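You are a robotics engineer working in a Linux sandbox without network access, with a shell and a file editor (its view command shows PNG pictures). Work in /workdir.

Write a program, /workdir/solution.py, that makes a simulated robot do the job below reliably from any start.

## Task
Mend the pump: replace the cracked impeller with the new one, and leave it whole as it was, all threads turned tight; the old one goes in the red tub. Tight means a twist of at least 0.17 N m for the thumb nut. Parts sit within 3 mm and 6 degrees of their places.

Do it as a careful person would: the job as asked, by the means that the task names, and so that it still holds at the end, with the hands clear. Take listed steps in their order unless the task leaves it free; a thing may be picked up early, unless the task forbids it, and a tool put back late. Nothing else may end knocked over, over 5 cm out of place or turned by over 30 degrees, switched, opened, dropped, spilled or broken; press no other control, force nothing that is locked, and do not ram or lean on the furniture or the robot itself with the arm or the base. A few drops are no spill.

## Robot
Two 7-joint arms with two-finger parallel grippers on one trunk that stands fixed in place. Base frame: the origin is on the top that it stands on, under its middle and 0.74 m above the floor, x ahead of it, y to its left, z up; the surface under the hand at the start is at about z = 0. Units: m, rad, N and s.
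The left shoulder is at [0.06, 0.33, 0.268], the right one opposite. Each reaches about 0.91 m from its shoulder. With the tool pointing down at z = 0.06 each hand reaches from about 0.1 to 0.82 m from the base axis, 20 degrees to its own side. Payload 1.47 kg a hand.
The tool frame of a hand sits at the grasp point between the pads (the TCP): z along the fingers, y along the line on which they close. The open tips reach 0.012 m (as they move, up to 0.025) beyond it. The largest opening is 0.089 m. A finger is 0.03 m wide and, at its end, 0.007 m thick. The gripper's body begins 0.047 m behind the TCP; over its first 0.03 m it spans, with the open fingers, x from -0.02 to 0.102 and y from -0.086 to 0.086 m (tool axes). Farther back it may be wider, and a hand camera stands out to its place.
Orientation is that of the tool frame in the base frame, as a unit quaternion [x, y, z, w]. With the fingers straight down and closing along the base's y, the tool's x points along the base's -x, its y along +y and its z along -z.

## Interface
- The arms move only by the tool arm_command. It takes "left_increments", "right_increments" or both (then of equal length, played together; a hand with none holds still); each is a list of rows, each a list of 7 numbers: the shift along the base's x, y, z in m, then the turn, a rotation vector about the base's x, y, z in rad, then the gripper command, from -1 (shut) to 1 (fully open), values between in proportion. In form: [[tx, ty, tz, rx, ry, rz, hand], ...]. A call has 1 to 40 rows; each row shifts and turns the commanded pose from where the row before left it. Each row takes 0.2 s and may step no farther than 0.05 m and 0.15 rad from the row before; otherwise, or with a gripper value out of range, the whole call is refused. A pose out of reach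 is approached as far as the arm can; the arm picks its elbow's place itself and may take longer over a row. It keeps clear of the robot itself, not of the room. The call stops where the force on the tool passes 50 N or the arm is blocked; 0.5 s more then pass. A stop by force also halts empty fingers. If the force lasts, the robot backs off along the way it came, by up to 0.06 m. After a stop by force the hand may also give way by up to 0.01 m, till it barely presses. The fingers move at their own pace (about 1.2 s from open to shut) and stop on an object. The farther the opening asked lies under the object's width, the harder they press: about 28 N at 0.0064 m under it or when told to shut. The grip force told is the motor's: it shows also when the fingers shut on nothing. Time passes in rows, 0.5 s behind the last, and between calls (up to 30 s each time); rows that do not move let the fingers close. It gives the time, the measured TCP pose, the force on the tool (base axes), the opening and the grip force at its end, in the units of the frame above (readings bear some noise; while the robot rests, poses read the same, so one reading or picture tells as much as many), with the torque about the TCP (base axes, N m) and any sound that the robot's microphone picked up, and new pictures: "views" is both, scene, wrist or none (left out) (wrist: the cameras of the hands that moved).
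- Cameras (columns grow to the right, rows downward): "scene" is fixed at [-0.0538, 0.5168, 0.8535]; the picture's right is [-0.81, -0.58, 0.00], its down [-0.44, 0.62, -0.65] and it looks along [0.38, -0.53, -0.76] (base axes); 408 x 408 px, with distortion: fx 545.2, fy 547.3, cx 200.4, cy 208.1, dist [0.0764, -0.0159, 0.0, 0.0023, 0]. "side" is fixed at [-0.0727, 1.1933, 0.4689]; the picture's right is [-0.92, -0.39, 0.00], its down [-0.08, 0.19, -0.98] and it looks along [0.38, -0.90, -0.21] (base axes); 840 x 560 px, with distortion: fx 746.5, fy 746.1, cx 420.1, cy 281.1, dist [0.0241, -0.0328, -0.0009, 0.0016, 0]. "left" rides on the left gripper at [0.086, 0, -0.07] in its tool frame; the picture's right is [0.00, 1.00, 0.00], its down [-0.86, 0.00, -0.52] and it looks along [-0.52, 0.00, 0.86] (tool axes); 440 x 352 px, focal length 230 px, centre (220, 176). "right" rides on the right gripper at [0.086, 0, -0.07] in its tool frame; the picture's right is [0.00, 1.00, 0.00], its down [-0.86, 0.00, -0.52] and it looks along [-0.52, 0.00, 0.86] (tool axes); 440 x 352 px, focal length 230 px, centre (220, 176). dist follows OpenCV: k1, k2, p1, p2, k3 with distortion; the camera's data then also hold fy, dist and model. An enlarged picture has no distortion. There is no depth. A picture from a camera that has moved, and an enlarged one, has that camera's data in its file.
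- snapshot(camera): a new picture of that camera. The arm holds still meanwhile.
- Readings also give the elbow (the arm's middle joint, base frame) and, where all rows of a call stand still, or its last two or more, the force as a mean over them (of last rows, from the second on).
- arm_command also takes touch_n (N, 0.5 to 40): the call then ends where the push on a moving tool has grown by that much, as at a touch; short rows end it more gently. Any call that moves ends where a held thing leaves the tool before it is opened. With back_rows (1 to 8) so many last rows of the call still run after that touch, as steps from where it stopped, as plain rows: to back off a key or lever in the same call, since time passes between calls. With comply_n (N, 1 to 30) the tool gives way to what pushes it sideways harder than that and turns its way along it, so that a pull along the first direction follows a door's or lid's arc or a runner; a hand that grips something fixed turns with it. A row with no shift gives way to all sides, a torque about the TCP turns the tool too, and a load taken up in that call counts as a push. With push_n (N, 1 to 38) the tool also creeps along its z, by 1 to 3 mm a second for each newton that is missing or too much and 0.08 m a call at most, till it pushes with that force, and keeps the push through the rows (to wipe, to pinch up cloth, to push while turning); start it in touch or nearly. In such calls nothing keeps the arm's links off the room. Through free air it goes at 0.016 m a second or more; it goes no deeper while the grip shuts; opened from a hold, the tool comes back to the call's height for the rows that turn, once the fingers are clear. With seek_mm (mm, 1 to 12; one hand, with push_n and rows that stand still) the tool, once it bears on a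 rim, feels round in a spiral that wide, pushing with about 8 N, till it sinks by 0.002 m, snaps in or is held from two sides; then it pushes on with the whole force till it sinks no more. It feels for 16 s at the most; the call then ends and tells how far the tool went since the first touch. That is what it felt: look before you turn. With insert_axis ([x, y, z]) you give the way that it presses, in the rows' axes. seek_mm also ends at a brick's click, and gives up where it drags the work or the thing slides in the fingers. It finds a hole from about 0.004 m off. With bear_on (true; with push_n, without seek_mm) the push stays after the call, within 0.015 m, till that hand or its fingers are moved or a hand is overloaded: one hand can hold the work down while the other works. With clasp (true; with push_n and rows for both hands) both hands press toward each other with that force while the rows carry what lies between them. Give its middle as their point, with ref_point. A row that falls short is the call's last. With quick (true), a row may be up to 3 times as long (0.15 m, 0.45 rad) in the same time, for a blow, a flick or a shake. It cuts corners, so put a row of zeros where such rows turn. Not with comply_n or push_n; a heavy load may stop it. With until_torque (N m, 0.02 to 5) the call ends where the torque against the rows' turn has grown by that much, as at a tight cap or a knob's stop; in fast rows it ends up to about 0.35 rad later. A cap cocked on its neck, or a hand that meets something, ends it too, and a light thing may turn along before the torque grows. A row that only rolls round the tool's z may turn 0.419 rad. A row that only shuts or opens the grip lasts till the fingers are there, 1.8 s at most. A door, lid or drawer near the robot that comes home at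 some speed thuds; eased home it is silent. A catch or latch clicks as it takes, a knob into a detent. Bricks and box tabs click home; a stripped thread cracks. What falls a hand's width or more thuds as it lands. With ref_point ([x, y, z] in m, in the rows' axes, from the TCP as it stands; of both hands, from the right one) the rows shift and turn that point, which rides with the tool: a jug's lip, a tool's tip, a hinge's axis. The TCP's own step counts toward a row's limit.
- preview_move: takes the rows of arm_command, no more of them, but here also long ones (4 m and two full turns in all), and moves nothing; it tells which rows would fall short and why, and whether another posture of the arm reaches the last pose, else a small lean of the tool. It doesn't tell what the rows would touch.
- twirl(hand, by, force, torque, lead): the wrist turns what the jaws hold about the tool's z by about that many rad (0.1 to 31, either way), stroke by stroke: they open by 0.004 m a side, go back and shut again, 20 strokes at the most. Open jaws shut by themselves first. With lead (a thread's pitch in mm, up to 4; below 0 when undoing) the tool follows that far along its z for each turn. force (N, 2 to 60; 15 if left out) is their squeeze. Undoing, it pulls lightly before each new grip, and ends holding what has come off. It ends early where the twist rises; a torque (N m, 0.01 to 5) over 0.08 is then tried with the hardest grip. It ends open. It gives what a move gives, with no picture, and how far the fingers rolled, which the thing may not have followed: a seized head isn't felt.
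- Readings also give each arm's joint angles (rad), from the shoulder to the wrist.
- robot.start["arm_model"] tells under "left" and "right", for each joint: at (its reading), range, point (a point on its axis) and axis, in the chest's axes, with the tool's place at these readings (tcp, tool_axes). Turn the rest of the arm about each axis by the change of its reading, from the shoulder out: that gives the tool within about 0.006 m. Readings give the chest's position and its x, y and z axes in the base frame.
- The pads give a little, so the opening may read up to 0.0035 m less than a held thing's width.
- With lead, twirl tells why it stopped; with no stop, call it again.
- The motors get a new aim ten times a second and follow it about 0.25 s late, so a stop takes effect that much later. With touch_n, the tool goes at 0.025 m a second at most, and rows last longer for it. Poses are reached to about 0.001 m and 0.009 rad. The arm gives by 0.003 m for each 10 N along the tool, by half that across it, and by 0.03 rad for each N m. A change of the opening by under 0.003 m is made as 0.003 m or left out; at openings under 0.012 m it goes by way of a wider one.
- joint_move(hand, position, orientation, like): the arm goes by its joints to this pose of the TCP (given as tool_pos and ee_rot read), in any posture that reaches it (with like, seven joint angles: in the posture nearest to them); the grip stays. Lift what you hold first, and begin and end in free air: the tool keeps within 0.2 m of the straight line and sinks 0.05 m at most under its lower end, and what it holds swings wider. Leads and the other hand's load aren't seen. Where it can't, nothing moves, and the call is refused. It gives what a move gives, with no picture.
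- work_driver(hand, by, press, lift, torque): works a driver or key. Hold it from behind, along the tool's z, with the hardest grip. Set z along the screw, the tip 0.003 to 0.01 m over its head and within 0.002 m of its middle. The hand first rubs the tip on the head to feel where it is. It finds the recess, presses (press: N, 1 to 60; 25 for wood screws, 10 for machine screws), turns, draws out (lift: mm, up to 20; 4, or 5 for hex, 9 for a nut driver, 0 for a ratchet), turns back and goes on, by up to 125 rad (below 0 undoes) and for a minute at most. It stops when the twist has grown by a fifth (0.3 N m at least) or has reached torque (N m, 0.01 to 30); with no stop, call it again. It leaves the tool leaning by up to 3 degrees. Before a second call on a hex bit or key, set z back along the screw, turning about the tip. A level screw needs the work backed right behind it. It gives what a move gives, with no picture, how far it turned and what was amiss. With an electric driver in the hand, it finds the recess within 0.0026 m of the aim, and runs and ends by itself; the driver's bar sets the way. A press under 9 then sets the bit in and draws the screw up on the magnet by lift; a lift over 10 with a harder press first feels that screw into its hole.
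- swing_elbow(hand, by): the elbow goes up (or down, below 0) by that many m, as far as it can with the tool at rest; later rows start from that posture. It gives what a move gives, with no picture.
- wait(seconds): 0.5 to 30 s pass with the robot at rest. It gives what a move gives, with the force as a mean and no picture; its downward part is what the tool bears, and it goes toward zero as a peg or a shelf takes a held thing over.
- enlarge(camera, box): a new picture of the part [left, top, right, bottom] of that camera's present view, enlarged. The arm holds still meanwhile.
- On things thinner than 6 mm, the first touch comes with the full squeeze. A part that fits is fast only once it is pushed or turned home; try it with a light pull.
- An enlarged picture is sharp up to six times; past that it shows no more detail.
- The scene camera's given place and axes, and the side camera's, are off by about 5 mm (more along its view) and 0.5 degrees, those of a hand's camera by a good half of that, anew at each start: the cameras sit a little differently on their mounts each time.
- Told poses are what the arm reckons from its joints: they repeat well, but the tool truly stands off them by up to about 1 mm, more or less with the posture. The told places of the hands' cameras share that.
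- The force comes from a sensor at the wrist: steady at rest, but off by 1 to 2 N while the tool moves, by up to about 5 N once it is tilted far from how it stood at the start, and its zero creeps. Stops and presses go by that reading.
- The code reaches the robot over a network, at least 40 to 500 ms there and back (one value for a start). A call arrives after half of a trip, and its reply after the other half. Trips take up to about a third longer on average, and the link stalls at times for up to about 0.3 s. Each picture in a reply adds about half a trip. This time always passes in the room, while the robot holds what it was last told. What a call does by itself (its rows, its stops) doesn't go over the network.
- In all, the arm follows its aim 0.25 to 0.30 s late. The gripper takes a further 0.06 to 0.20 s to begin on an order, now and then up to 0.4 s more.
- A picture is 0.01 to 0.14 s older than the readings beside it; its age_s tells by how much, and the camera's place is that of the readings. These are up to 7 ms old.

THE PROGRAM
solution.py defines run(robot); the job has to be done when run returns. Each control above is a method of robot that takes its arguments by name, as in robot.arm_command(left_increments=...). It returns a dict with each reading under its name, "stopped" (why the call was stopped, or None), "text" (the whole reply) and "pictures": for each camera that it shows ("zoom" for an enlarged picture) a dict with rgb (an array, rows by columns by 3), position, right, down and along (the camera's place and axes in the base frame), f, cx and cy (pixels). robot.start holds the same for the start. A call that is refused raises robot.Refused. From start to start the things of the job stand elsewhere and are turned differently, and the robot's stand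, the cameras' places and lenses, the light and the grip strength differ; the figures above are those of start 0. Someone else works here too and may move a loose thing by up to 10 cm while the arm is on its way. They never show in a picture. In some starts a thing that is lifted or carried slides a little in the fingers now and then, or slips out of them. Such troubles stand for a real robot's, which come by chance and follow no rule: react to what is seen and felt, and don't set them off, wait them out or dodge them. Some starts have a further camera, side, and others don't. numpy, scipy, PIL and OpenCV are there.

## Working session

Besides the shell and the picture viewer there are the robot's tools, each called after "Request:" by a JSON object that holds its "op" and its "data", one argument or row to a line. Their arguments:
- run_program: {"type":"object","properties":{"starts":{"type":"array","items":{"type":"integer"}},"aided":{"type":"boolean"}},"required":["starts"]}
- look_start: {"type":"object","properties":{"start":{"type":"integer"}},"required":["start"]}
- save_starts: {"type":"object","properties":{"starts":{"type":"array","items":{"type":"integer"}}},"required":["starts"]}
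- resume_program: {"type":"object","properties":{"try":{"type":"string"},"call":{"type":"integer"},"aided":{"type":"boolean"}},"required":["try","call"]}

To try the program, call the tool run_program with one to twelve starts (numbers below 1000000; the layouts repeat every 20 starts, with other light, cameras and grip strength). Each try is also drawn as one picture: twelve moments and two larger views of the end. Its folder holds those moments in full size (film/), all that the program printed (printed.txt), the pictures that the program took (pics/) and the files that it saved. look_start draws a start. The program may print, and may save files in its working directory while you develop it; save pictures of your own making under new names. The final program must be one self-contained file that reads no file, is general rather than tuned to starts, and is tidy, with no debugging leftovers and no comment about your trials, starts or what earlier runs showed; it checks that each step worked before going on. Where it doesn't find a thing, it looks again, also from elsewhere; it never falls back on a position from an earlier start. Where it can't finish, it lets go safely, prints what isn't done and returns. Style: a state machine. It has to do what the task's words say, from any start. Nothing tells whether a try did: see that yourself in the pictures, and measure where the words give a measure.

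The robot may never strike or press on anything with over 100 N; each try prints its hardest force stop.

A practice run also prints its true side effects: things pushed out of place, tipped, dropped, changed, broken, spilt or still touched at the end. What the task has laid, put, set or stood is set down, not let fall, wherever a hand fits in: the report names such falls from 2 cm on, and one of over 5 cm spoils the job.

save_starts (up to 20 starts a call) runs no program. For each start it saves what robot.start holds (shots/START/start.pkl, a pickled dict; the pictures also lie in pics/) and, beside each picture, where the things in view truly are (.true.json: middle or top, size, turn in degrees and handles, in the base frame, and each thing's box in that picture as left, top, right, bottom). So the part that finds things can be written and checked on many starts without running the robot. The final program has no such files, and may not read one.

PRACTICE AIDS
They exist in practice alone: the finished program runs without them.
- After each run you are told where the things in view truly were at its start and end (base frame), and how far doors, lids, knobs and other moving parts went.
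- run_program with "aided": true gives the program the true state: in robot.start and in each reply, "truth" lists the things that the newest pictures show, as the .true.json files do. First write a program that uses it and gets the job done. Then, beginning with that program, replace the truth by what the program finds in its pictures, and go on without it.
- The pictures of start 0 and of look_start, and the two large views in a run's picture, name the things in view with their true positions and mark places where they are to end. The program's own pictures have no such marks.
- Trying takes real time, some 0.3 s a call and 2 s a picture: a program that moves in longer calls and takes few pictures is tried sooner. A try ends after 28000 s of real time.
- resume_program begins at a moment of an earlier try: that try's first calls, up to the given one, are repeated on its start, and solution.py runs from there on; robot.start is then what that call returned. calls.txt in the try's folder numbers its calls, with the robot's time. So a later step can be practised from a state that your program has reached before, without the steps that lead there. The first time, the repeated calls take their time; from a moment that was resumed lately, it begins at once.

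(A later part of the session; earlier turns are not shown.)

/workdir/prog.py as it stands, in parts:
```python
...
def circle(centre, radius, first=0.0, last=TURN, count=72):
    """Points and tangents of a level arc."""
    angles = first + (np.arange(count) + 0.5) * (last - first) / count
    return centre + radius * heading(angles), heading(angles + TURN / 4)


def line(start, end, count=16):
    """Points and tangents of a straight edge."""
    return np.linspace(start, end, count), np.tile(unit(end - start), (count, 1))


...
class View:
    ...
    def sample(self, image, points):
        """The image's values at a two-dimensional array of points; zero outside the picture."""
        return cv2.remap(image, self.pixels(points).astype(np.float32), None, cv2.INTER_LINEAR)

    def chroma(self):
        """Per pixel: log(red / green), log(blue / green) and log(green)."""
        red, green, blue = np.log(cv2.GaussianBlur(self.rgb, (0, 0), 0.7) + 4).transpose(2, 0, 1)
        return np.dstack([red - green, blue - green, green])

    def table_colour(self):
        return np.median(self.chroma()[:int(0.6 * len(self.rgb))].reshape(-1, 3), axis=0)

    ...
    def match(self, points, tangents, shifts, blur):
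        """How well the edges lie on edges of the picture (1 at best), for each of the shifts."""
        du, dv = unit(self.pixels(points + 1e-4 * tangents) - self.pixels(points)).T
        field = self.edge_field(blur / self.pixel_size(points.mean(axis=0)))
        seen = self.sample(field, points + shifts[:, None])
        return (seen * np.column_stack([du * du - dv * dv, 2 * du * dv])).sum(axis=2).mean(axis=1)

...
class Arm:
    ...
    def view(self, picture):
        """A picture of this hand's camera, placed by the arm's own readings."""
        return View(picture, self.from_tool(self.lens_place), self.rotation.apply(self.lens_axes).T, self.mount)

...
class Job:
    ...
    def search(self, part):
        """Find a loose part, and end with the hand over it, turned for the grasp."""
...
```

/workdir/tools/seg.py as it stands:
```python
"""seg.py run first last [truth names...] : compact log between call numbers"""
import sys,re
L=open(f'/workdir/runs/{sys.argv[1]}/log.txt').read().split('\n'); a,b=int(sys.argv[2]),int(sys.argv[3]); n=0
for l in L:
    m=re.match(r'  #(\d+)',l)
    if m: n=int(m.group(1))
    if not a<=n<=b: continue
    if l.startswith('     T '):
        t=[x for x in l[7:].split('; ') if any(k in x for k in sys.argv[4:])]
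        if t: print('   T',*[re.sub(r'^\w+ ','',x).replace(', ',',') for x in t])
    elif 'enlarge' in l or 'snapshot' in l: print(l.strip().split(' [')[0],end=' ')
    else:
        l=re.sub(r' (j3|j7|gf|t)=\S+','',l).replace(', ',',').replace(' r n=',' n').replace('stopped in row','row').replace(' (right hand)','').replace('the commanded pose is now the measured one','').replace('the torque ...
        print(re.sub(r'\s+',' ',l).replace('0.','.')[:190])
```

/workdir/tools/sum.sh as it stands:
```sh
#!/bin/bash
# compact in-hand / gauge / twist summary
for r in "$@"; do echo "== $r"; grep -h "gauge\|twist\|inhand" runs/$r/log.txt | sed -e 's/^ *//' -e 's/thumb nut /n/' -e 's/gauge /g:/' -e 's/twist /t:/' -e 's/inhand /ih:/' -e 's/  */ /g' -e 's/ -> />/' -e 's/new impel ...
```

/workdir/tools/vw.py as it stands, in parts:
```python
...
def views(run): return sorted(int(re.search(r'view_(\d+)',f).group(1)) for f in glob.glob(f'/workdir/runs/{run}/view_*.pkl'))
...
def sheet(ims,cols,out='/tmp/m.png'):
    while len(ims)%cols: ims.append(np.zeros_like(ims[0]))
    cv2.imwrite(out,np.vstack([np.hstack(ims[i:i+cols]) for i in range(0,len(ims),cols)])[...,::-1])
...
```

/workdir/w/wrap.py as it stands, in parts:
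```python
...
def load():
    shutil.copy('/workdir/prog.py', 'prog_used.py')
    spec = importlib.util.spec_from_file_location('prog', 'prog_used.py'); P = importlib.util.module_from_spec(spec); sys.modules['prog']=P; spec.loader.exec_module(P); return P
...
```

Request:
{"op": "run_program", "data": {
  "starts": [0,1,4,6,7,8,9,10,12,13],
  "aided": true
}}

```text
start 0: the program ran to its end; ended at 379 s after 181 calls; force stops 0; side effects: none; picture: runs/036_start0/film.png
truly, at the start (base frame, m): new impeller middle [0.412, 0.152, 0.018], turned -110.0 degrees; inlet plate middle [0.274, 0.15, 0.097], turned -90.0 degrees; pump cover middle [0.287, 0.15, 0.116], turned -90.0 degrees; thumb nut middle [0.326, 0.15, 0.11], turned -90.0 degrees; thumb nut middle [0.248, 0.195, 0.11], turned -90.0 degrees; thumb nut middle [0.248, 0.105, 0.11], turned -90.0 degrees; red tub top [0.382, -0.046, 0.004], turned 92.0 degrees; red tub middle [0.382, -0.046, 0.018], turned 92.0 degrees; leaflet middle [0.603, 0.16, 0.133], turned -90.0 degrees
truly, at the end (base frame, m): new impeller middle [0.412, 0.152, 0.018], turned -110.0 degrees; inlet plate middle [0.274, 0.15, 0.097], turned -90.0 degrees; pump cover middle [0.287, 0.15, 0.116], turned -90.0 degrees; thumb nut middle [0.23, -0.009, 0.009], turned 12.0 degrees; thumb nut middle [0.14, 0.051, 0.009], turned 148.0 degrees; thumb nut middle [-0.041, 0.167, 0.012], turned -129.0 degrees; red tub top [0.382, -0.046, 0.004], turned 92.0 degrees; red tub middle [0.382, -0.046, 0.018], turned 92.0 degrees
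150:UNSCREW: the thumb nut 3 is not in the hand / 181:Not finished: the thumb nut 3 was not found.

start 1: the program ran to its end; ended at 1330 s after 849 calls; force stops 0; side effects: none; picture: runs/036_start1/film.png
truly, at the start (base frame, m): new impeller middle [0.327, 0.104, 0.018], turned -119.0 degrees; inlet plate middle [0.224, 0.2, 0.097], turned -90.0 degrees; pump cover middle [0.237, 0.2, 0.116], turned -90.0 degrees; thumb nut middle [0.276, 0.2, 0.11], turned -90.0 degrees; thumb nut middle [0.198, 0.245, 0.11], turned -90.0 degrees; thumb nut middle [0.198, 0.155, 0.11], turned -90.0 degrees; red tub top [0.194, -0.056, 0.004], turned -170.0 degrees; leaflet middle [0.497, 0.212, 0.133], turned -96.0 degrees; red tub middle [0.194, -0.056, 0.018], turned -170.0 degrees
truly, at the end (base frame, m): new impeller middle [0.224, 0.2, 0.088], turned 86.0 degrees; inlet plate middle [0.224, 0.2, 0.097], turned -113.0 degrees; pump cover middle [0.236, 0.199, 0.116], turned -90.0 degrees; thumb nut middle [0.276, 0.2, 0.11], turned -135.0 degrees; thumb nut middle [0.198, 0.245, 0.11], turned -140.0 degrees; thumb nut middle [0.198, 0.155, 0.11], turned 74.0 degrees; cracked impeller middle [0.197, -0.056, 0.022], turned -90.0 degrees; red tub top [0.194, -0.056, 0.004], turned -170.0 degrees; red tub middle [0.194, -0.056, 0.018], turned -170.0 degrees
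817:FINAL_CHECK: the cover does not sit down in its place / 849:Not finished: the cover was not found.

start 4: the program ran to its end; ended at 1168 s after 727 calls; force stops 0; side effects: none; picture: runs/036_start4/film.png
truly, at the start (base frame, m): new impeller middle [0.285, -0.082, 0.018], turned -108.0 degrees; inlet plate middle [0.174, 0.05, 0.097], turned -90.0 degrees; pump cover middle [0.187, 0.05, 0.116], turned -90.0 degrees; thumb nut middle [0.226, 0.05, 0.11], turned -90.0 degrees; thumb nut middle [0.148, 0.095, 0.11], turned -90.0 degrees; thumb nut middle [0.148, 0.005, 0.11], turned -90.0 degrees; red tub top [0.159, -0.164, 0.004], turned -98.0 degrees; leaflet middle [0.462, 0.122, 0.133], turned -80.0 degrees; red tub middle [0.159, -0.164, 0.018], turned -98.0 degrees
truly, at the end (base frame, m): new impeller middle [0.174, 0.05, 0.088], turned -90.0 degrees; inlet plate middle [0.174, 0.05, 0.097], turned -135.0 degrees; pump cover middle [0.187, 0.05, 0.116], turned -91.0 degrees; thumb nut middle [0.226, 0.05, 0.11], turned 72.0 degrees; thumb nut middle [0.148, 0.095, 0.11], turned 134.0 degrees; thumb nut middle [0.148, 0.005, 0.11], turned 44.0 degrees; cracked impeller middle [0.161, -0.164, 0.022], turned -90.0 degrees; red tub top [0.159, -0.164, 0.004], turned -98.0 degrees; red tub middle [0.159, -0.164, 0.018], turned -98.0 degrees; leaflet middle [0.462, 0.122, 0.133], turned -80.0 degrees

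start 6: the program ran to its end; ended at 1312 s after 866 calls; force stops 0; side effects: none; picture: runs/036_start6/film.png
truly, at the start (base frame, m): new impeller middle [0.102, 0.071, 0.018], turned -144.0 degrees; inlet plate middle [0.274, 0.05, 0.097], turned -90.0 degrees; pump cover middle [0.287, 0.05, 0.116], turned -90.0 degrees; thumb nut middle [0.326, 0.05, 0.11], turned -90.0 degrees; thumb nut middle [0.248, 0.095, 0.11], turned -90.0 degrees; thumb nut middle [0.248, 0.005, 0.11], turned -90.0 degrees; cracked impeller middle [0.274, 0.05, 0.088], turned -90.0 degrees; red tub top [0.297, -0.133, 0.004], turned -152.0 degrees; leaflet middle [0.586, -0.055, 0.133], turned -81.0 degrees; red tub middle [0.297, -0.133, 0.018], turned -152.0 degrees
truly, at the end (base frame, m): new impeller middle [0.274, 0.05, 0.088], turned -91.0 degrees; inlet plate middle [0.274, 0.05, 0.097], turned -90.0 degrees; pump cover middle [0.287, 0.05, 0.116], turned -90.0 degrees; thumb nut middle [0.326, 0.05, 0.11], turned 39.0 degrees; thumb nut middle [0.248, 0.095, 0.11], turned 49.0 degrees; thumb nut middle [0.248, 0.005, 0.11], turned -5.0 degrees; cracked impeller middle [0.301, -0.133, 0.022], turned -90.0 degrees; red tub top [0.297, -0.133, 0.004], turned -152.0 degrees; red tub middle [0.297, -0.133, 0.018], turned -152.0 degrees; leaflet middle [0.586, -0.055, 0.133], turned -81.0 degrees

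start 7: the program ran to its end; ended at 913 s after 506 calls; force stops 0; side effects: none; picture: runs/036_start7/film.png
truly, at the start (base frame, m): new impeller middle [0.159, 0.051, 0.018], turned 48.0 degrees; inlet plate middle [0.274, 0.15, 0.097], turned -90.0 degrees; pump cover middle [0.287, 0.15, 0.116], turned -90.0 degrees; thumb nut middle [0.326, 0.15, 0.11], turned -90.0 degrees; thumb nut middle [0.248, 0.195, 0.11], turned -90.0 degrees; thumb nut middle [0.248, 0.105, 0.11], turned -90.0 degrees; cracked impeller middle [0.274, 0.15, 0.088], turned -90.0 degrees; red tub top [0.307, -0.221, 0.004], turned -74.0 degrees; leaflet middle [0.556, 0.05, 0.133], turned -78.0 degrees; red tub middle [0.307, -0.221, 0.018], turned -74.0 degrees
truly, at the end (base frame, m): 
439:FIT: the thumb nut 2 is not in the hand / 451x5:PICK_UP: the thumb nut 2 is not between the fingers / 506:Not finished: too many steps went wrong.

start 8: the program ran to its end; ended at 327 s after 173 calls; force stops 0; side effects: none; picture: runs/036_start8/film.png
truly, at the start (base frame, m): new impeller middle [0.407, 0.16, 0.018], turned 168.0 degrees; inlet plate middle [0.274, 0.15, 0.097], turned -90.0 degrees; pump cover middle [0.287, 0.15, 0.116], turned -90.0 degrees; thumb nut middle [0.326, 0.15, 0.11], turned -90.0 degrees; thumb nut middle [0.248, 0.195, 0.11], turned -90.0 degrees; thumb nut middle [0.248, 0.105, 0.11], turned -90.0 degrees; cracked impeller middle [0.274, 0.15, 0.088], turned -90.0 degrees; red tub top [0.291, -0.026, 0.004], turned -11.0 degrees; red tub middle [0.291, -0.026, 0.018], turned -11.0 degrees; leaflet middle [0.565, 0.091, 0.133], turned -88.0 degrees
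truly, at the end (base frame, m): new impeller middle [0.407, 0.16, 0.018], turned 168.0 degrees; inlet plate middle [0.274, 0.15, 0.097], turned -90.0 degrees; pump cover middle [0.287, 0.15, 0.116], turned -90.0 degrees; thumb nut middle [0.189, 0.089, 0.012], turned -30.0 degrees; thumb nut middle [0.248, 0.195, 0.11], turned -90.0 degrees; thumb nut middle [0.248, 0.105, 0.11], turned -90.0 degrees; red tub top [0.291, -0.026, 0.004], turned -11.0 degrees; red tub middle [0.291, -0.026, 0.018], turned -11.0 degrees; leaflet middle [0.565, 0.091, 0.133], turned -88.0 degrees
57:SET_ASIDE: the thumb nut 1 is not in the hand / 96x2:PICK_UP: a finger met something at the thumb nut 1 / 173:Not finished: the thumb nut 1 was not found.

start 9: the program ran to its end; ended at 1156 s after 772 calls; force stops 0; side effects: none; picture: runs/036_start9/film.png
truly, at the start (base frame, m): new impeller middle [0.269, -0.056, 0.018], turned -3.0 degrees; inlet plate middle [0.274, 0.15, 0.097], turned -90.0 degrees; pump cover middle [0.287, 0.15, 0.116], turned -90.0 degrees; thumb nut middle [0.326, 0.15, 0.11], turned -90.0 degrees; thumb nut middle [0.248, 0.195, 0.11], turned -90.0 degrees; thumb nut middle [0.248, 0.105, 0.11], turned -90.0 degrees; cracked impeller middle [0.274, 0.15, 0.088], turned -90.0 degrees; red tub top [0.206, -0.203, 0.004], turned -125.0 degrees; leaflet middle [0.517, 0.108, 0.133], turned -80.0 degrees; red tub middle [0.206, -0.203, 0.018], turned -125.0 degrees
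truly, at the end (base frame, m): new impeller middle [0.274, 0.15, 0.088], turned 0.0 degrees; inlet plate middle [0.274, 0.15, 0.097], turned -90.0 degrees; pump cover middle [0.287, 0.15, 0.116], turned -91.0 degrees; thumb nut middle [0.326, 0.15, 0.11], turned 72.0 degrees; thumb nut middle [0.248, 0.195, 0.11], turned 58.0 degrees; thumb nut middle [0.248, 0.105, 0.11], turned 114.0 degrees; cracked impeller middle [0.21, -0.202, 0.022], turned -90.0 degrees; red tub top [0.206, -0.203, 0.004], turned -125.0 degrees; red tub middle [0.206, -0.203, 0.018], turned -125.0 degrees; leaflet middle [0.517, 0.108, 0.133], turned -80.0 degrees

start 10: the program ran to its end; ended at 1304 s after 838 calls; force stops 0; side effects: none; picture: runs/036_start10/film.png
truly, at the start (base frame, m): new impeller middle [0.311, -0.038, 0.018], turned -35.0 degrees; inlet plate middle [0.224, 0.1, 0.097], turned -90.0 degrees; pump cover middle [0.237, 0.1, 0.116], turned -90.0 degrees; thumb nut middle [0.276, 0.1, 0.11], turned -90.0 degrees; thumb nut middle [0.198, 0.145, 0.11], turned -90.0 degrees; thumb nut middle [0.198, 0.055, 0.11], turned -90.0 degrees; red tub top [0.316, -0.265, 0.004], turned -120.0 degrees; leaflet middle [0.492, 0.127, 0.133], turned -82.0 degrees; red tub middle [0.316, -0.265, 0.018], turned -120.0 degrees
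truly, at the end (base frame, m): new impeller middle [0.224, 0.101, 0.088], turned 0.0 degrees; inlet plate middle [0.223, 0.1, 0.097], turned -91.0 degrees; pump cover middle [0.237, 0.1, 0.116], turned -91.0 degrees; thumb nut middle [0.276, 0.1, 0.11], turned 77.0 degrees; thumb nut middle [0.198, 0.145, 0.11], turned 56.0 degrees; thumb nut middle [0.198, 0.055, 0.11], turned 61.0 degrees; cracked impeller middle [0.318, -0.268, 0.022], turned -135.0 degrees; red tub top [0.316, -0.265, 0.004], turned -120.0 degrees; red tub middle [0.316, -0.265, 0.018], turned -120.0 degrees; leaflet middle [0.492, 0.127, 0.133], turned -82.0 degrees
320x2:FIT: the cover is not in the hand

start 12: the program ran to its end; ended at 1141 s after 735 calls; force stops 0; side effects: none; picture: runs/036_start12/film.png
truly, at the start (base frame, m): new impeller middle [0.405, -0.044, 0.018], turned 48.0 degrees; inlet plate middle [0.324, 0.1, 0.097], turned -90.0 degrees; pump cover middle [0.337, 0.1, 0.116], turned -90.0 degrees; thumb nut middle [0.376, 0.1, 0.11], turned -90.0 degrees; thumb nut middle [0.298, 0.145, 0.11], turned -90.0 degrees; thumb nut middle [0.298, 0.055, 0.11], turned -90.0 degrees; cracked impeller middle [0.324, 0.1, 0.088], turned -90.0 degrees; red tub top [0.222, -0.154, 0.004], turned -80.0 degrees; leaflet middle [0.646, 0.128, 0.133], turned -92.0 degrees; red tub middle [0.222, -0.154, 0.018], turned -80.0 degrees
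truly, at the end (base frame, m): new impeller middle [0.324, 0.1, 0.088], turned 0.0 degrees; inlet plate middle [0.324, 0.101, 0.097], turned -90.0 degrees; pump cover middle [0.337, 0.1, 0.116], turned -90.0 degrees; thumb nut middle [0.376, 0.1, 0.11], turned 26.0 degrees; thumb nut middle [0.298, 0.145, 0.11], turned 34.0 degrees; thumb nut middle [0.298, 0.055, 0.11], turned 29.0 degrees; cracked impeller middle [0.225, -0.155, 0.022], turned -113.0 degrees; red tub top [0.222, -0.154, 0.004], turned -80.0 degrees; red tub middle [0.222, -0.154, 0.018], turned -80.0 degrees

start 13: the program ran to its end; ended at 1221 s after 832 calls; force stops 0; side effects: none; picture: runs/036_start13/film.png
truly, at the start (base frame, m): new impeller middle [0.163, 0.009, 0.018], turned 167.0 degrees; inlet plate middle [0.224, 0.2, 0.097], turned -90.0 degrees; pump cover middle [0.237, 0.2, 0.116], turned -90.0 degrees; thumb nut middle [0.276, 0.2, 0.11], turned -90.0 degrees; thumb nut middle [0.198, 0.245, 0.11], turned -90.0 degrees; thumb nut middle [0.198, 0.155, 0.11], turned -90.0 degrees; red tub top [0.236, -0.16, 0.004], turned -90.0 degrees; leaflet middle [0.518, 0.163, 0.133], turned -103.0 degrees
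truly, at the end (base frame, m): new impeller middle [0.224, 0.2, 0.088], turned 180.0 degrees; inlet plate middle [0.224, 0.2, 0.097], turned -95.0 degrees; pump cover middle [0.237, 0.2, 0.116], turned -90.0 degrees; thumb nut middle [0.276, 0.2, 0.11], turned 48.0 degrees; thumb nut middle [0.198, 0.245, 0.11], turned -122.0 degrees; thumb nut middle [0.198, 0.155, 0.11], turned -134.0 degrees; cracked impeller middle [0.238, -0.158, 0.022], turned -90.0 degrees; red tub top [0.236, -0.16, 0.004], turned -90.0 degrees; red tub middle [0.236, -0.16, 0.018], turned -90.0 degrees
```

```bash
cd /workdir; f(){ python tools/seg.py "$@" | cut -c1-230 | sed 's/nut \[[^]]*0.009\] y-*[0-9]* t0//g;s/nut \[[^]]*0.11\] y-*[0-9]* t0//g;s/ Tz=[^ ]*//'; echo; }; f 036_start0 146 155 nut; f 036_start8 52 62 nut; f 036_start7 433 451 nut; grep "SAY" -B3 runs/036_start10/log.txt | grep -v "   T " | cut -c1-230 | head -12
```

```text
 #146 n1 d=[-.5,-.1,-.3],.00 p=[.2485,.1044,.1349] yaw=1.465 F=[.2,-.1,-.1] o=.0323 
 #147 n15 d=[.0,.0,.0],5.70 p=[.2483,.1043,.1355] yaw=.883 F=[.5,-.1,.1] o=.0244 
 #148 n3 d=[.0,.0,4.0],.00 p=[.2482,.1048,.1388] yaw=.878 F=[.0,.0,-.6] o=.0244 
 #149 n4 d=[.0,.0,13.6],.00 p=[.2483,.1044,.1532] yaw=.878 F=[.2,.4,-.5] o=.0244 
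 #150 n2 d=[.0,.0,52.0],.00 p=[.2481,.1047,.205] yaw=.878 F=[.4,.1,-.2] o=.0 heard: thud | row 2: the held thing left the tool; 
SAY UNSCREW: the thumb nut 3 is not in the hand
STATE RECOVER thumb nut 3 #150
STATE PICK_UP thumb nut 3 #150
 #151 n4 d=[.0,.0,45.0],-.39 p=[.2481,.1044,.2492] yaw=.483 F=[.2,-.1,-.2] o=.0888 
#153 snapshot    T   nut [-0.041,0.167,0.012] y-129 t90
 #154 n23 d=[.0,.0,8.0],-3.14 p=[.248,.1045,.3302] yaw=-2.657 F=[.3,.2,.2] o=.0888 

 #52 n1 d=[.0,.0,.8],.00 p=[.3264,.1505,.1354] yaw=1.353 F=[.1,.1,.4] o=.0324 
 #53 n15 d=[.0,.0,.0],5.70 p=[.3266,.1502,.1361] yaw=.767 F=[-.8,.6,2.3] o=.0243 
 #54 n3 d=[.0,.0,4.0],.00 p=[.3265,.1499,.139] yaw=.764 F=[.3,.2,-.5] o=.0243 
 #55 n4 d=[.0,.0,13.6],.00 p=[.3265,.15,.153] yaw=.764 F=[.3,.0,-.5] o=.0243 
 #56 n2 d=[.0,.0,52.0],.00 p=[.3258,.15,.2042] yaw=.764 F=[.4,.0,-.6] o=.0243 
STATE SET_ASIDE thumb nut 1 #56
 #57 n9 d=[-186.5,-10.6,.0],-1.18 p=[.141,.0498,.2051] yaw=-.411 F=[.2,-.3,.1] o=.0 heard: thud | row 9: the held thing left the tool; 
SAY SET_ASIDE: the thumb nut 1 is not in the hand
STATE RECOVER thumb nut 1 #57
STATE PICK_UP thumb nut 1 #57
 #58 n3 d=[.0,.0,44.9],.00 p=[.1408,.0498,.25] yaw=-.411 F=[.4,-.1,.0] o=.0888 
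#60 snapshot    T nut [0.189,0.089,0.012] y-30 t90  
 #61 n7 d=[49.9,41.6,-45.0],.79 p=[.191,.0913,.2047] yaw=.376 F=[.2,-.2,.2] o=.0321 
 #62 n4 d=[.0,.0,-135.0],.00 p=[.1909,.0913,.0697] yaw=.374 F=[.3,-.1,-.1] o=.0321 

 #433 n1 d=[.0,.3,.0],.00 p=[.3661,.0098,.0303] yaw=-.196 F=[.1,-.1,-.7] o=.0324 
 #434 n2 d=[.0,.0,.0],.00 p=[.3661,.0098,.0303] yaw=-.196 F=[.0,-.2,-.7] o=.0248 
#436 enlarge    T   
 fit NUT [.3658 .0099 .018 ] d=[. .] s=.67
 #437 n1 d=[.0,.0,4.0],.00 p=[.3654,.0098,.07] yaw=-.196 F=[-.2,.0,-1.3] o=.0248 
STATE FIT thumb nut 2 #437
 #438 n4 d=[.0,.0,135.0],.00 p=[.3653,.0096,.2054] yaw=-.196 F=[.2,-.3,-1.2] o=.0248 
 #439 n8 d=[-117.8,185.0,.0],1.03 p=[.3072,.1025,.2053] yaw=.315 F=[-.2,-.3,-.9] o=.0 heard: thud | row 5: the held thing left the tool; 
SAY FIT: the thumb nut 2 is not in the hand
STATE RECOVER thumb nut 2 #439
STATE PICK_UP thumb nut 2 #439
 #440 n4 d=[.0,.0,44.7],-.39 p=[.3071,.1028,.2494] yaw=-.078 F=[.1,-.2,-.9] o=.0888 
#442 snapshot  #443 n10 d=[22.1,-211.8,-45.0],-1.18 p=[.3291,-.1104,.2044] yaw=-1.254 F=[.0,-.1,-.8] o=.0324 
 #444 n4 d=[.0,.0,-135.0],.00 p=[.3285,-.1092,.07] yaw=-1.253 F=[-.1,-.3,-1.1] o=.0324 
#446 enlarge  fit NUT [ .3277 -.105 .018 ] d=[-1.6 4.3] s=.41
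 #447 n1 d=[-1.6,4.3,.0],.00 p=[.3274,-.1055,.0695] yaw=-1.253 F=[-.2,-.3,-1.0] o=.0324 
 #448 n1 d=[.2,.4,.4],.00 p=[.3281,-.1048,.0698] yaw=-1.251 F=[.0,-.5,-.9] o=.0324 
 #449 n8 d=[.0,.0,-4.0],.00 p=[.3277,-.1045,.0297] yaw=-1.253 F=[-.2,-.4,-.6] o=.0324 
#451 enlarge  fit NUT [ .3262 -.1039 .018 ] d=[-1.5 1.1] s=.23
SAY PICK_UP: the thumb nut 2 is not between the fingers
STATE RECOVER thumb nut 2 #451

  #319 r t=561 n=1 d=[0.0, 0.0, 40.0],0.00 p=[0.536, -0.2252, 0.0896] yaw=-0.792 F=[0.0, -0.3, -0.9] Tz=-0.01 o=0.0276 gf=27.7 j3=0.429 j7=-2.009 
STATE FIT cover #319 t=561
  #320 r t=562 n=3 d=[0.0, 0.0, 116.0],0.00 p=[0.5359, -0.2257, 0.2053] yaw=-0.792 F=[0.1, -0.4, -0.7] Tz=0.0 o=0.0 gf=15.0 j3=0.459 j7=-2.098 stopped in row 3 (right hand): the held thing left the tool; the commanded pose is now 
SAY FIT: the cover is not in the hand
--
STATE FIT cover #339 t=583
  #340 r t=584 n=3 d=[0.0, 0.0, 116.0],0.00 p=[0.536, -0.2231, 0.2041] yaw=-0.792 F=[-0.2, -0.3, -0.9] Tz=0.0 o=0.028 gf=28.4 j3=0.454 j7=-2.091 
  #341 r t=585 n=12 d=[-312.0, 323.1, 0.0],0.36 p=[0.4584, -0.143, 0.2047] yaw=-0.707 F=[-0.1, -0.5, -0.6] Tz=0.0 o=0.0 gf=16.0 j3=0.545 j7=-2.032 heard: thud | stopped in row 4 (right hand): the held thing left the tool; the comm
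SAY FIT: the cover is not in the hand
--
  #808 r t=1262 n=1 d=[0.0, 0.0, 0.0],-0.04 p=[0.1979, 0.0548, 0.1318] yaw=0.662 F=[0.6, -0.6, 0.1] Tz=0.34 o=0.0231 gf=28.3 j3=0.524 j7=-2.615 
  #809 r t=1264 n=3 d=[0.0, 0.0, 30.0],0.00 p=[0.1979, 0.0547, 0.1617] yaw=0.649 F=[0.4, -0.2, 0.0] Tz=-0.02 o=0.0325 gf=0.1 j3=0.51 j7=-2.641 
```

```bash
cd /workdir && PAT="ih:" W=700 tools/sum.sh 036_start{1,4,6,7,9,10,12,13} | sed 's/\[[^]]* \([^ ]*[0-9.]\) *\]/\1/g'; PAT="t:\|g:c" W=500 tools/sum.sh 036_start{1,4,6,9}
```

```text
== 036_start1
ih:imp 1.6|ih:imp 1.53|ih:pl 13.5|ih:pl 13.59|ih:cover 2.9|ih:cover 2.99|ih:n1 11.97|ih:n1 12.1|ih:n2 12.22|ih:n2 12.24|ih:n3 12.1|ih:n3 12.23|

== 036_start4
ih:imp 1.|ih:imp 1.|ih:pl 13.5|ih:pl 13.5|ih:cover 2.6|ih:cover 2.6|ih:n1 12.|ih:n1 12.|ih:n2 12.29|ih:n2 12.29|ih:n3 12.13|ih:n3 12.42|

== 036_start6
ih:imp 9.9|ih:imp 9.81|ih:pl 13.2|ih:pl 13.2|ih:cover 2.6|ih:cover 2.6|ih:cover 2.6|ih:cover 2.57|ih:cover 2.57|ih:cover 2.57|ih:n1 11.9|ih:n1 12.03|ih:n2 11.68|ih:n2 11.62|ih:n2 11.7|ih:n2 11.64|ih:n2 11.66|ih:n2 11.87|ih:n3 12.1|ih:n3 12.38|

== 036_start7
ih:imp 9.72|ih:imp 9.72|ih:pl 13.1|ih:pl 13.14|ih:cover 3.3|ih:cover 3.38|ih:n1 12.8|ih:n1 12.96|

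== 036_start9
ih:imp 1.1|ih:imp 1.1|ih:pl 12.6|ih:pl 12.5|ih:cover 3.08|ih:cover 3.08|ih:n1 12.65|ih:n1 12.71|ih:n2 12.|ih:n2 12.13|ih:n3 12.76|ih:n3 12.83|

== 036_start10
ih:imp 9.4|ih:imp 9.33|ih:pl 12.86|ih:pl 12.86|ih:cover 2.66|ih:cover 2.61|ih:n1 12.26|ih:n1 12.51|ih:n2 12.15|ih:n2 12.21|ih:n3 12.02|ih:n3 12.09|

== 036_start12
ih:imp 1.4|ih:imp 1.4|ih:pl 13.|ih:pl 13.|ih:cover 3.|ih:cover 3.|ih:n1 11.5|ih:n1 11.5|ih:n2 11.9|ih:n2 12.04|ih:n3 12.|ih:n3 11.5|

== 036_start13
ih:imp 9.75|ih:imp 9.67|ih:pl 13.3|ih:pl 13.4|ih:pl 13.4|ih:pl 13.4|ih:pl 13.4|ih:pl 13.3|ih:pl 13.3|ih:pl 13.3|ih:pl 13.3|ih:pl 13.2|ih:cover 3.47|ih:cover 3.47|ih:n1 12.28|ih:n1 12.14|ih:n2 11.91|ih:n2 12.73|ih:n3 11.86|ih:n3 12.|

== 036_start1
g:cover -.33|t:n1 .08>.08|t:n2 .08>.04|t:n3 .08>.21|t:n1 .08>.11|t:n2 .08>.08|t:n3 .08>.39|t:n1 .16>.16|t:n2 .16>.19|t:n3 .16>.43|t:n1 .25>.30|t:n2 .25>.31|t:n3 .25>.37|t:n1 .25>.32|t:n2 .25>.37|t:n3 .25>.41|g:cover -1.66|

== 036_start4
g:cover -.35|t:n1 .08>.19|t:n2 .08>.09|t:n3 .08>.12|t:n1 .16>.35|t:n2 .16>.22|t:n3 .16>.16|t:n1 .25>.32|t:n2 .25>.29|t:n3 .25>.33|t:n1 .25>.33|t:n2 .25>.36|t:n3 .25>.31|g:cover -.01|

== 036_start6
g:cover -.35|t:n1 .08>.03|t:n2 .08>.03|t:n3 .08>.03|t:n1 .08>.13|t:n2 .08>.11|t:n3 .08>.10|t:n1 .16>.30|t:n2 .16>.28|t:n3 .16>.18|t:n1 .25>.36|t:n2 .25>.32|t:n3 .25>.25|t:n1 .25>.41|t:n2 .25>.36|t:n3 .25>.32|g:cover -.25|

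== 036_start9
g:cover .17|t:n1 .08>.26|t:n2 .08>.08|t:n3 .08>.13|t:n1 .16>.22|t:n2 .16>.18|t:n3 .16>.16|t:n1 .25>.30|t:n2 .25>.27|t:n3 .25>.26|t:n1 .25>.26|t:n2 .25>.28|t:n3 .25>.35|g:cover .08|
```

```bash
cd /workdir && grep "   T " runs/036_start7/log.txt | tail -12 | cut -c1-300 | uniq | head -5; python - <<'E'
import sys; sys.path.insert(0,'tools'); import vw, cv2, numpy as np
ims=[]
for run,ns in (('036_start0',[153,157,161]),('036_start8',[60,64,88]),('036_start7',[442,446,451])):
    av=vw.views(run)
    for n in ns:
        n=min(av,key=lambda a:abs(a-n)); v=vw.view(run,n); im=cv2.resize(v.rgb.astype(np.uint8),(420,336)); cv2.putText(im,f'{run} {n}',(4,16),0,0.5,(255,0,255)); ims.append(im)
vw.sheet(ims,3)
E
```

```text
     T new impeller [0.274, 0.15, 0.088] y89 t0; inlet plate [0.274, 0.151, 0.097] y-95 t0; pump cover [0.287, 0.15, 0.116] y-91 t0; thumb nut [0.326, 0.15, 0.116] y23 t0; thumb nut [0.366, 0.01, 0.009] y80 t0; thumb nut [0.21, -0.019, 0.009] y-5 t0; cracked impeller [0.311, -0.223, 0.022] y-106 t0;
     T new impeller [0.274, 0.15, 0.088] y89 t0; inlet plate [0.274, 0.151, 0.097] y-95 t0; pump cover [0.287, 0.15, 0.116] y-91 t0; thumb nut [0.326, 0.15, 0.115] y75 t0; thumb nut [0.366, 0.01, 0.009] y80 t0; thumb nut [0.21, -0.019, 0.009] y-5 t0; cracked impeller [0.311, -0.223, 0.022] y-106 t0;
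     T new impeller [0.274, 0.15, 0.088] y89 t0; inlet plate [0.274, 0.151, 0.097] y-95 t0; pump cover [0.287, 0.15, 0.116] y-91 t0; thumb nut [0.326, 0.15, 0.114] y127 t0; thumb nut [0.366, 0.01, 0.009] y80 t0; thumb nut [0.21, -0.019, 0.009] y-5 t0; cracked impeller [0.311, -0.223, 0.022] y-106 t0
     T new impeller [0.274, 0.15, 0.088] y89 t0; inlet plate [0.274, 0.151, 0.097] y-95 t0; pump cover [0.287, 0.15, 0.116] y-91 t0; thumb nut [0.326, 0.15, 0.113] y179 t0; thumb nut [0.366, 0.01, 0.009] y80 t0; thumb nut [0.21, -0.019, 0.009] y-5 t0; cracked impeller [0.311, -0.223, 0.022] y-106 t0
     T new impeller [0.274, 0.15, 0.088] y89 t0; inlet plate [0.274, 0.151, 0.097] y-95 t0; pump cover [0.287, 0.15, 0.116] y-91 t0; thumb nut [0.326, 0.15, 0.113] y-128 t0; thumb nut [0.366, 0.01, 0.009] y80 t0; thumb nut [0.21, -0.019, 0.009] y-5 t0; cracked impeller [0.311, -0.223, 0.022] y-106 t
```

View /tmp/m.png

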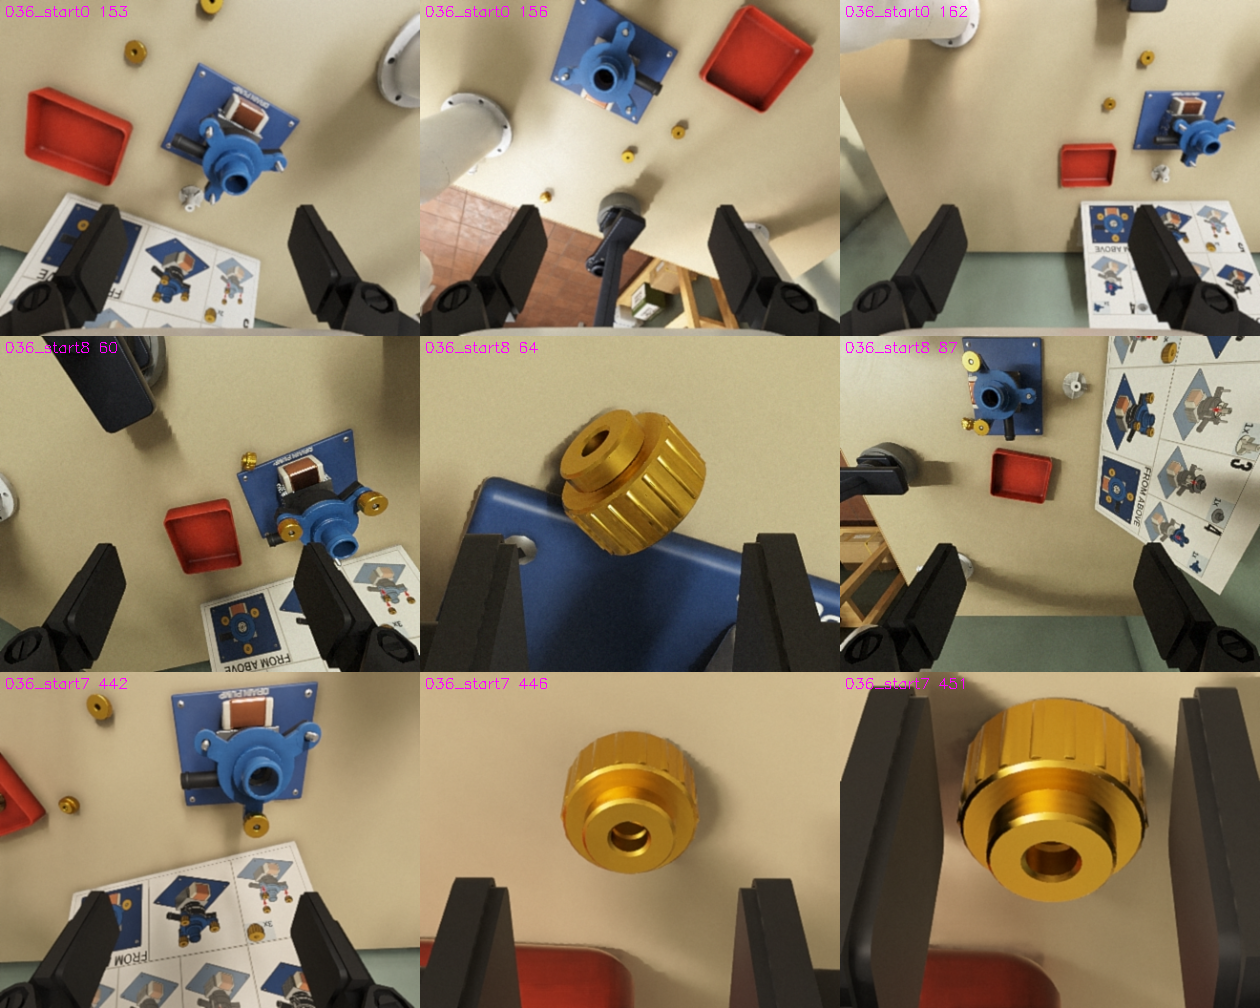

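```bash
cd /workdir && cat > tools/moves.py <<'E'
import sys,re,glob,numpy as np
for d in sorted(sum((glob.glob(f'/workdir/runs/{a}*') for a in sys.argv[1:]),[])):
    last={}; n=0; st=''; out=[]
    for l in open(d+'/log.txt'):
        m=re.match(r'  #(\d+)',l)
        if m: n=int(m.group(1))
        if l.startswith('STATE'): st=l.split(' #')[0][6:]
        if l.startswith('     T '):
            for t in l[7:].split('; '):
                name=t.split(' [')[0]; p=np.array(eval(t[t.index('['):t.index(']')+1]))
                if name=='thumb nut': continue
                if name in last and p[2]<0.04 and last[name][0][2]<0.04 and np.linalg.norm(p-last[name][0])>0.01: out.append(f'{name} {last[name][0][:2]}->{p[:2]} #{last[name][1]}-{n} {st}')
                last[name]=(p,n)
    if out: print(d.split('/')[-1],out)
E
python tools/moves.py 035 036; python - <<'E'
import sys; sys.path.insert(0,'tools'); import vw, cv2, numpy as np, re
run='036_start10'
log=open(f'runs/{run}/log.txt').read()
ims=[]
im=cv2.imread('start0/pics/000_side.png')[...,::-1]; 
import json; j=json.load(open('start0/pics/000_side.json'))
A=np.column_stack([j[a] for a in('right','down','along')]); q=(np.array([.274,.15,.06])-j['position'])@A; u=j['cx']+j['f']*q[0]/q[2]; w=j['cy']+j['f']*q[1]/q[2]
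ims.append(cv2.resize(im[int(w-64):int(w+64),int(u-80):int(u+80)],(600,480),interpolation=cv2.INTER_CUBIC))
v=vw.view('036_start7',442); t=np.linspace(-.1,.1,480); t2=np.linspace(-.125,.125,600)
for z in(0.008,):
    pts=np.array([.274,.15,z])+t[:,None,None]*[-1,0,0]+t2[None,:,None]*[0,-1,0]
    im=v.sample(v.rgb,pts).astype(np.uint8).copy()
    for k in range(-10,11,2):
        cv2.line(im,(300+k*24,236),(300+k*24,244),(255,0,255)); cv2.line(im,(296,240+k*24),(304,240+k*24),(255,0,255))
    ims.append(im)
vw.sheet(ims,2)
E
```

```text
036_start10 ['pump cover [ 0.548 -0.228]->[ 0.531 -0.227] #338-347 PICK_UP cover']
036_start6 ['new impeller [0.102 0.071]->[0.148 0.018] #230-234 PICK_UP new impeller']
```

View /tmp/m.png

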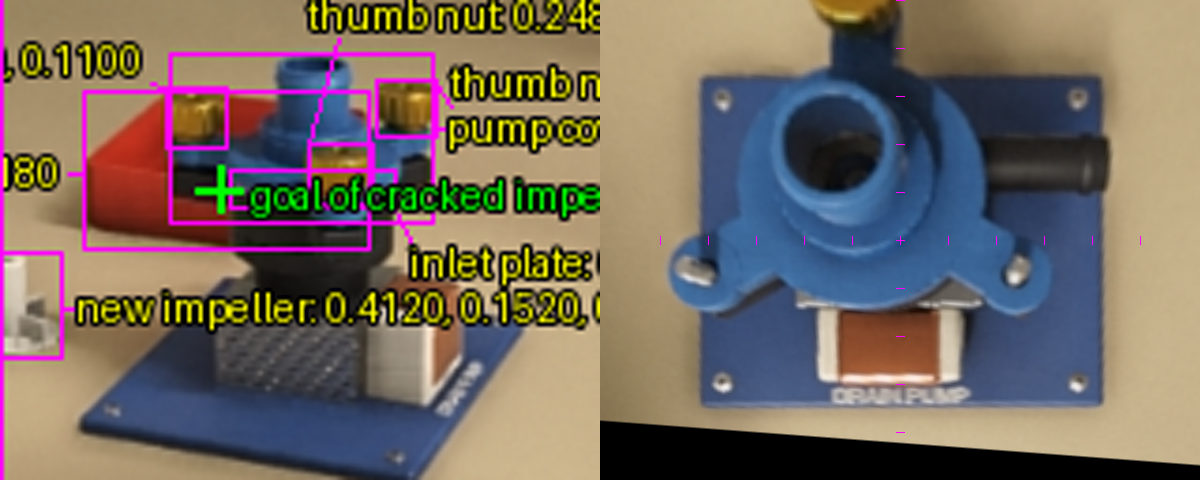

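```bash
cd /workdir && python - <<'E'
import sys,re,glob; sys.path.insert(0,'tools'); import vw, cv2, numpy as np, prog as P
np.set_printoptions(precision=2,suppress=True,linewidth=200)
for d in sorted(glob.glob('runs/03[56]_*')):
    run=d.split('/')[-1]; log=open(d+'/log.txt').read()
    x,y=map(float,re.search(r'MOUNT \[.*?\] \[(.*?)\]',log).group(1).split()[:2])
    v=vw.view(run,vw.views(run)[0]); t=v.table_colour(); c=(v.chroma()-t).astype(np.float32)
    a=v.sample(c,P.circle(np.array([x,y,0.099]),0.028)[0][None])[0]
    pts=np.array([[x+dx,y+dy,0.008] for dx in np.linspace(-.06,-.03,5) for dy in(-.065,-.055,.055,.065)])
    b=v.sample(c,pts[None])[0]; b=b[b[:,1]>0.4]
    q=lambda z:np.percentile(z,[15,50,85])
    print(run[4:],'cover rg',q(a[:,0]),'bg',q(a[:,1]),'sum',q(a[:,0]+a[:,1]),'| base rg',q(b[:,0]),'bg',q(b[:,1]),'sum',q(b[:,0]+b[:,1]))
E
```

```text
start11 cover rg [-0.65 -0.59 -0.5 ] bg [0.64 0.69 0.71] sum [0.05 0.1  0.16] | base rg [-0.38 -0.35 -0.31] bg [0.62 0.64 0.66] sum [0.26 0.29 0.32]
start2 cover rg [-0.65 -0.64 -0.59] bg [0.63 0.65 0.67] sum [-0.    0.02  0.04] | base rg [-0.41 -0.35 -0.33] bg [0.59 0.61 0.64] sum [0.23 0.26 0.28]
start3 cover rg [-0.66 -0.64 -0.55] bg [0.58 0.62 0.64] sum [-0.04 -0.02  0.03] | base rg [-0.41 -0.36 -0.33] bg [0.56 0.59 0.61] sum [0.2  0.22 0.25]
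start5 cover rg [-0.67 -0.59 -0.34] bg [0.55 0.69 0.72] sum [0.04 0.1  0.19] | base rg [-0.36 -0.35 -0.34] bg [0.63 0.64 0.65] sum [0.28 0.3  0.31]
start0 cover rg [-0.68 -0.66 -0.54] bg [0.62 0.66 0.67] sum [-0.02  0.    0.07] | base rg [-0.4  -0.37 -0.34] bg [0.6  0.63 0.65] sum [0.24 0.26 0.27]
start1 cover rg [-0.67 -0.56 -0.46] bg [0.58 0.65 0.71] sum [0.02 0.08 0.18] | base rg [-0.35 -0.33 -0.31] bg [0.58 0.61 0.63] sum [0.26 0.28 0.29]
start10 cover rg [-0.66 -0.63 -0.6 ] bg [0.66 0.72 0.72] sum [0.06 0.07 0.09] | base rg [-0.41 -0.37 -0.34] bg [0.65 0.67 0.68] sum [0.27 0.29 0.31]
start12 cover rg [-0.74 -0.68 -0.6 ] bg [0.68 0.72 0.74] sum [-0.01  0.04  0.07] | base rg [-0.44 -0.4  -0.37] bg [0.67 0.69 0.69] sum [0.25 0.28 0.31]
start13 cover rg [-0.67 -0.65 -0.54] bg [0.62 0.67 0.7 ] sum [-0.01  0.02  0.07] | base rg [-0.38 -0.35 -0.34] bg [0.59 0.62 0.64] sum [0.25 0.27 0.29]
start4 cover rg [-0.66 -0.63 -0.57] bg [0.61 0.64 0.66] sum [-0.01  0.    0.07] | base rg [-0.4  -0.31 -0.27] bg [0.55 0.58 0.6 ] sum [0.2  0.23 0.29]
start6 cover rg [-0.69 -0.65 -0.62] bg [0.68 0.7  0.72] sum [0.01 0.05 0.08] | base rg [-0.44 -0.39 -0.33] bg [0.64 0.65 0.67] sum [0.23 0.27 0.3 ]
start7 cover rg [-0.67 -0.66 -0.59] bg [0.68 0.71 0.72] sum [0.03 0.05 0.1 ] | base rg [-0.41 -0.39 -0.36] bg [0.65 0.67 0.68] sum [0.26 0.28 0.29]
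start8 cover rg [-0.72 -0.7  -0.64] bg [0.67 0.71 0.73] sum [-0.    0.02  0.06] | base rg [-0.43 -0.39 -0.36] bg [0.66 0.68 0.7 ] sum [0.26 0.28 0.32]
start9 cover rg [-0.72 -0.68 -0.64] bg [0.72 0.74 0.75] sum [0.03 0.06 0.09] | base rg [-0.43 -0.39 -0.37] bg [0.68 0.7  0.72] sum [0.28 0.3  0.31]
```

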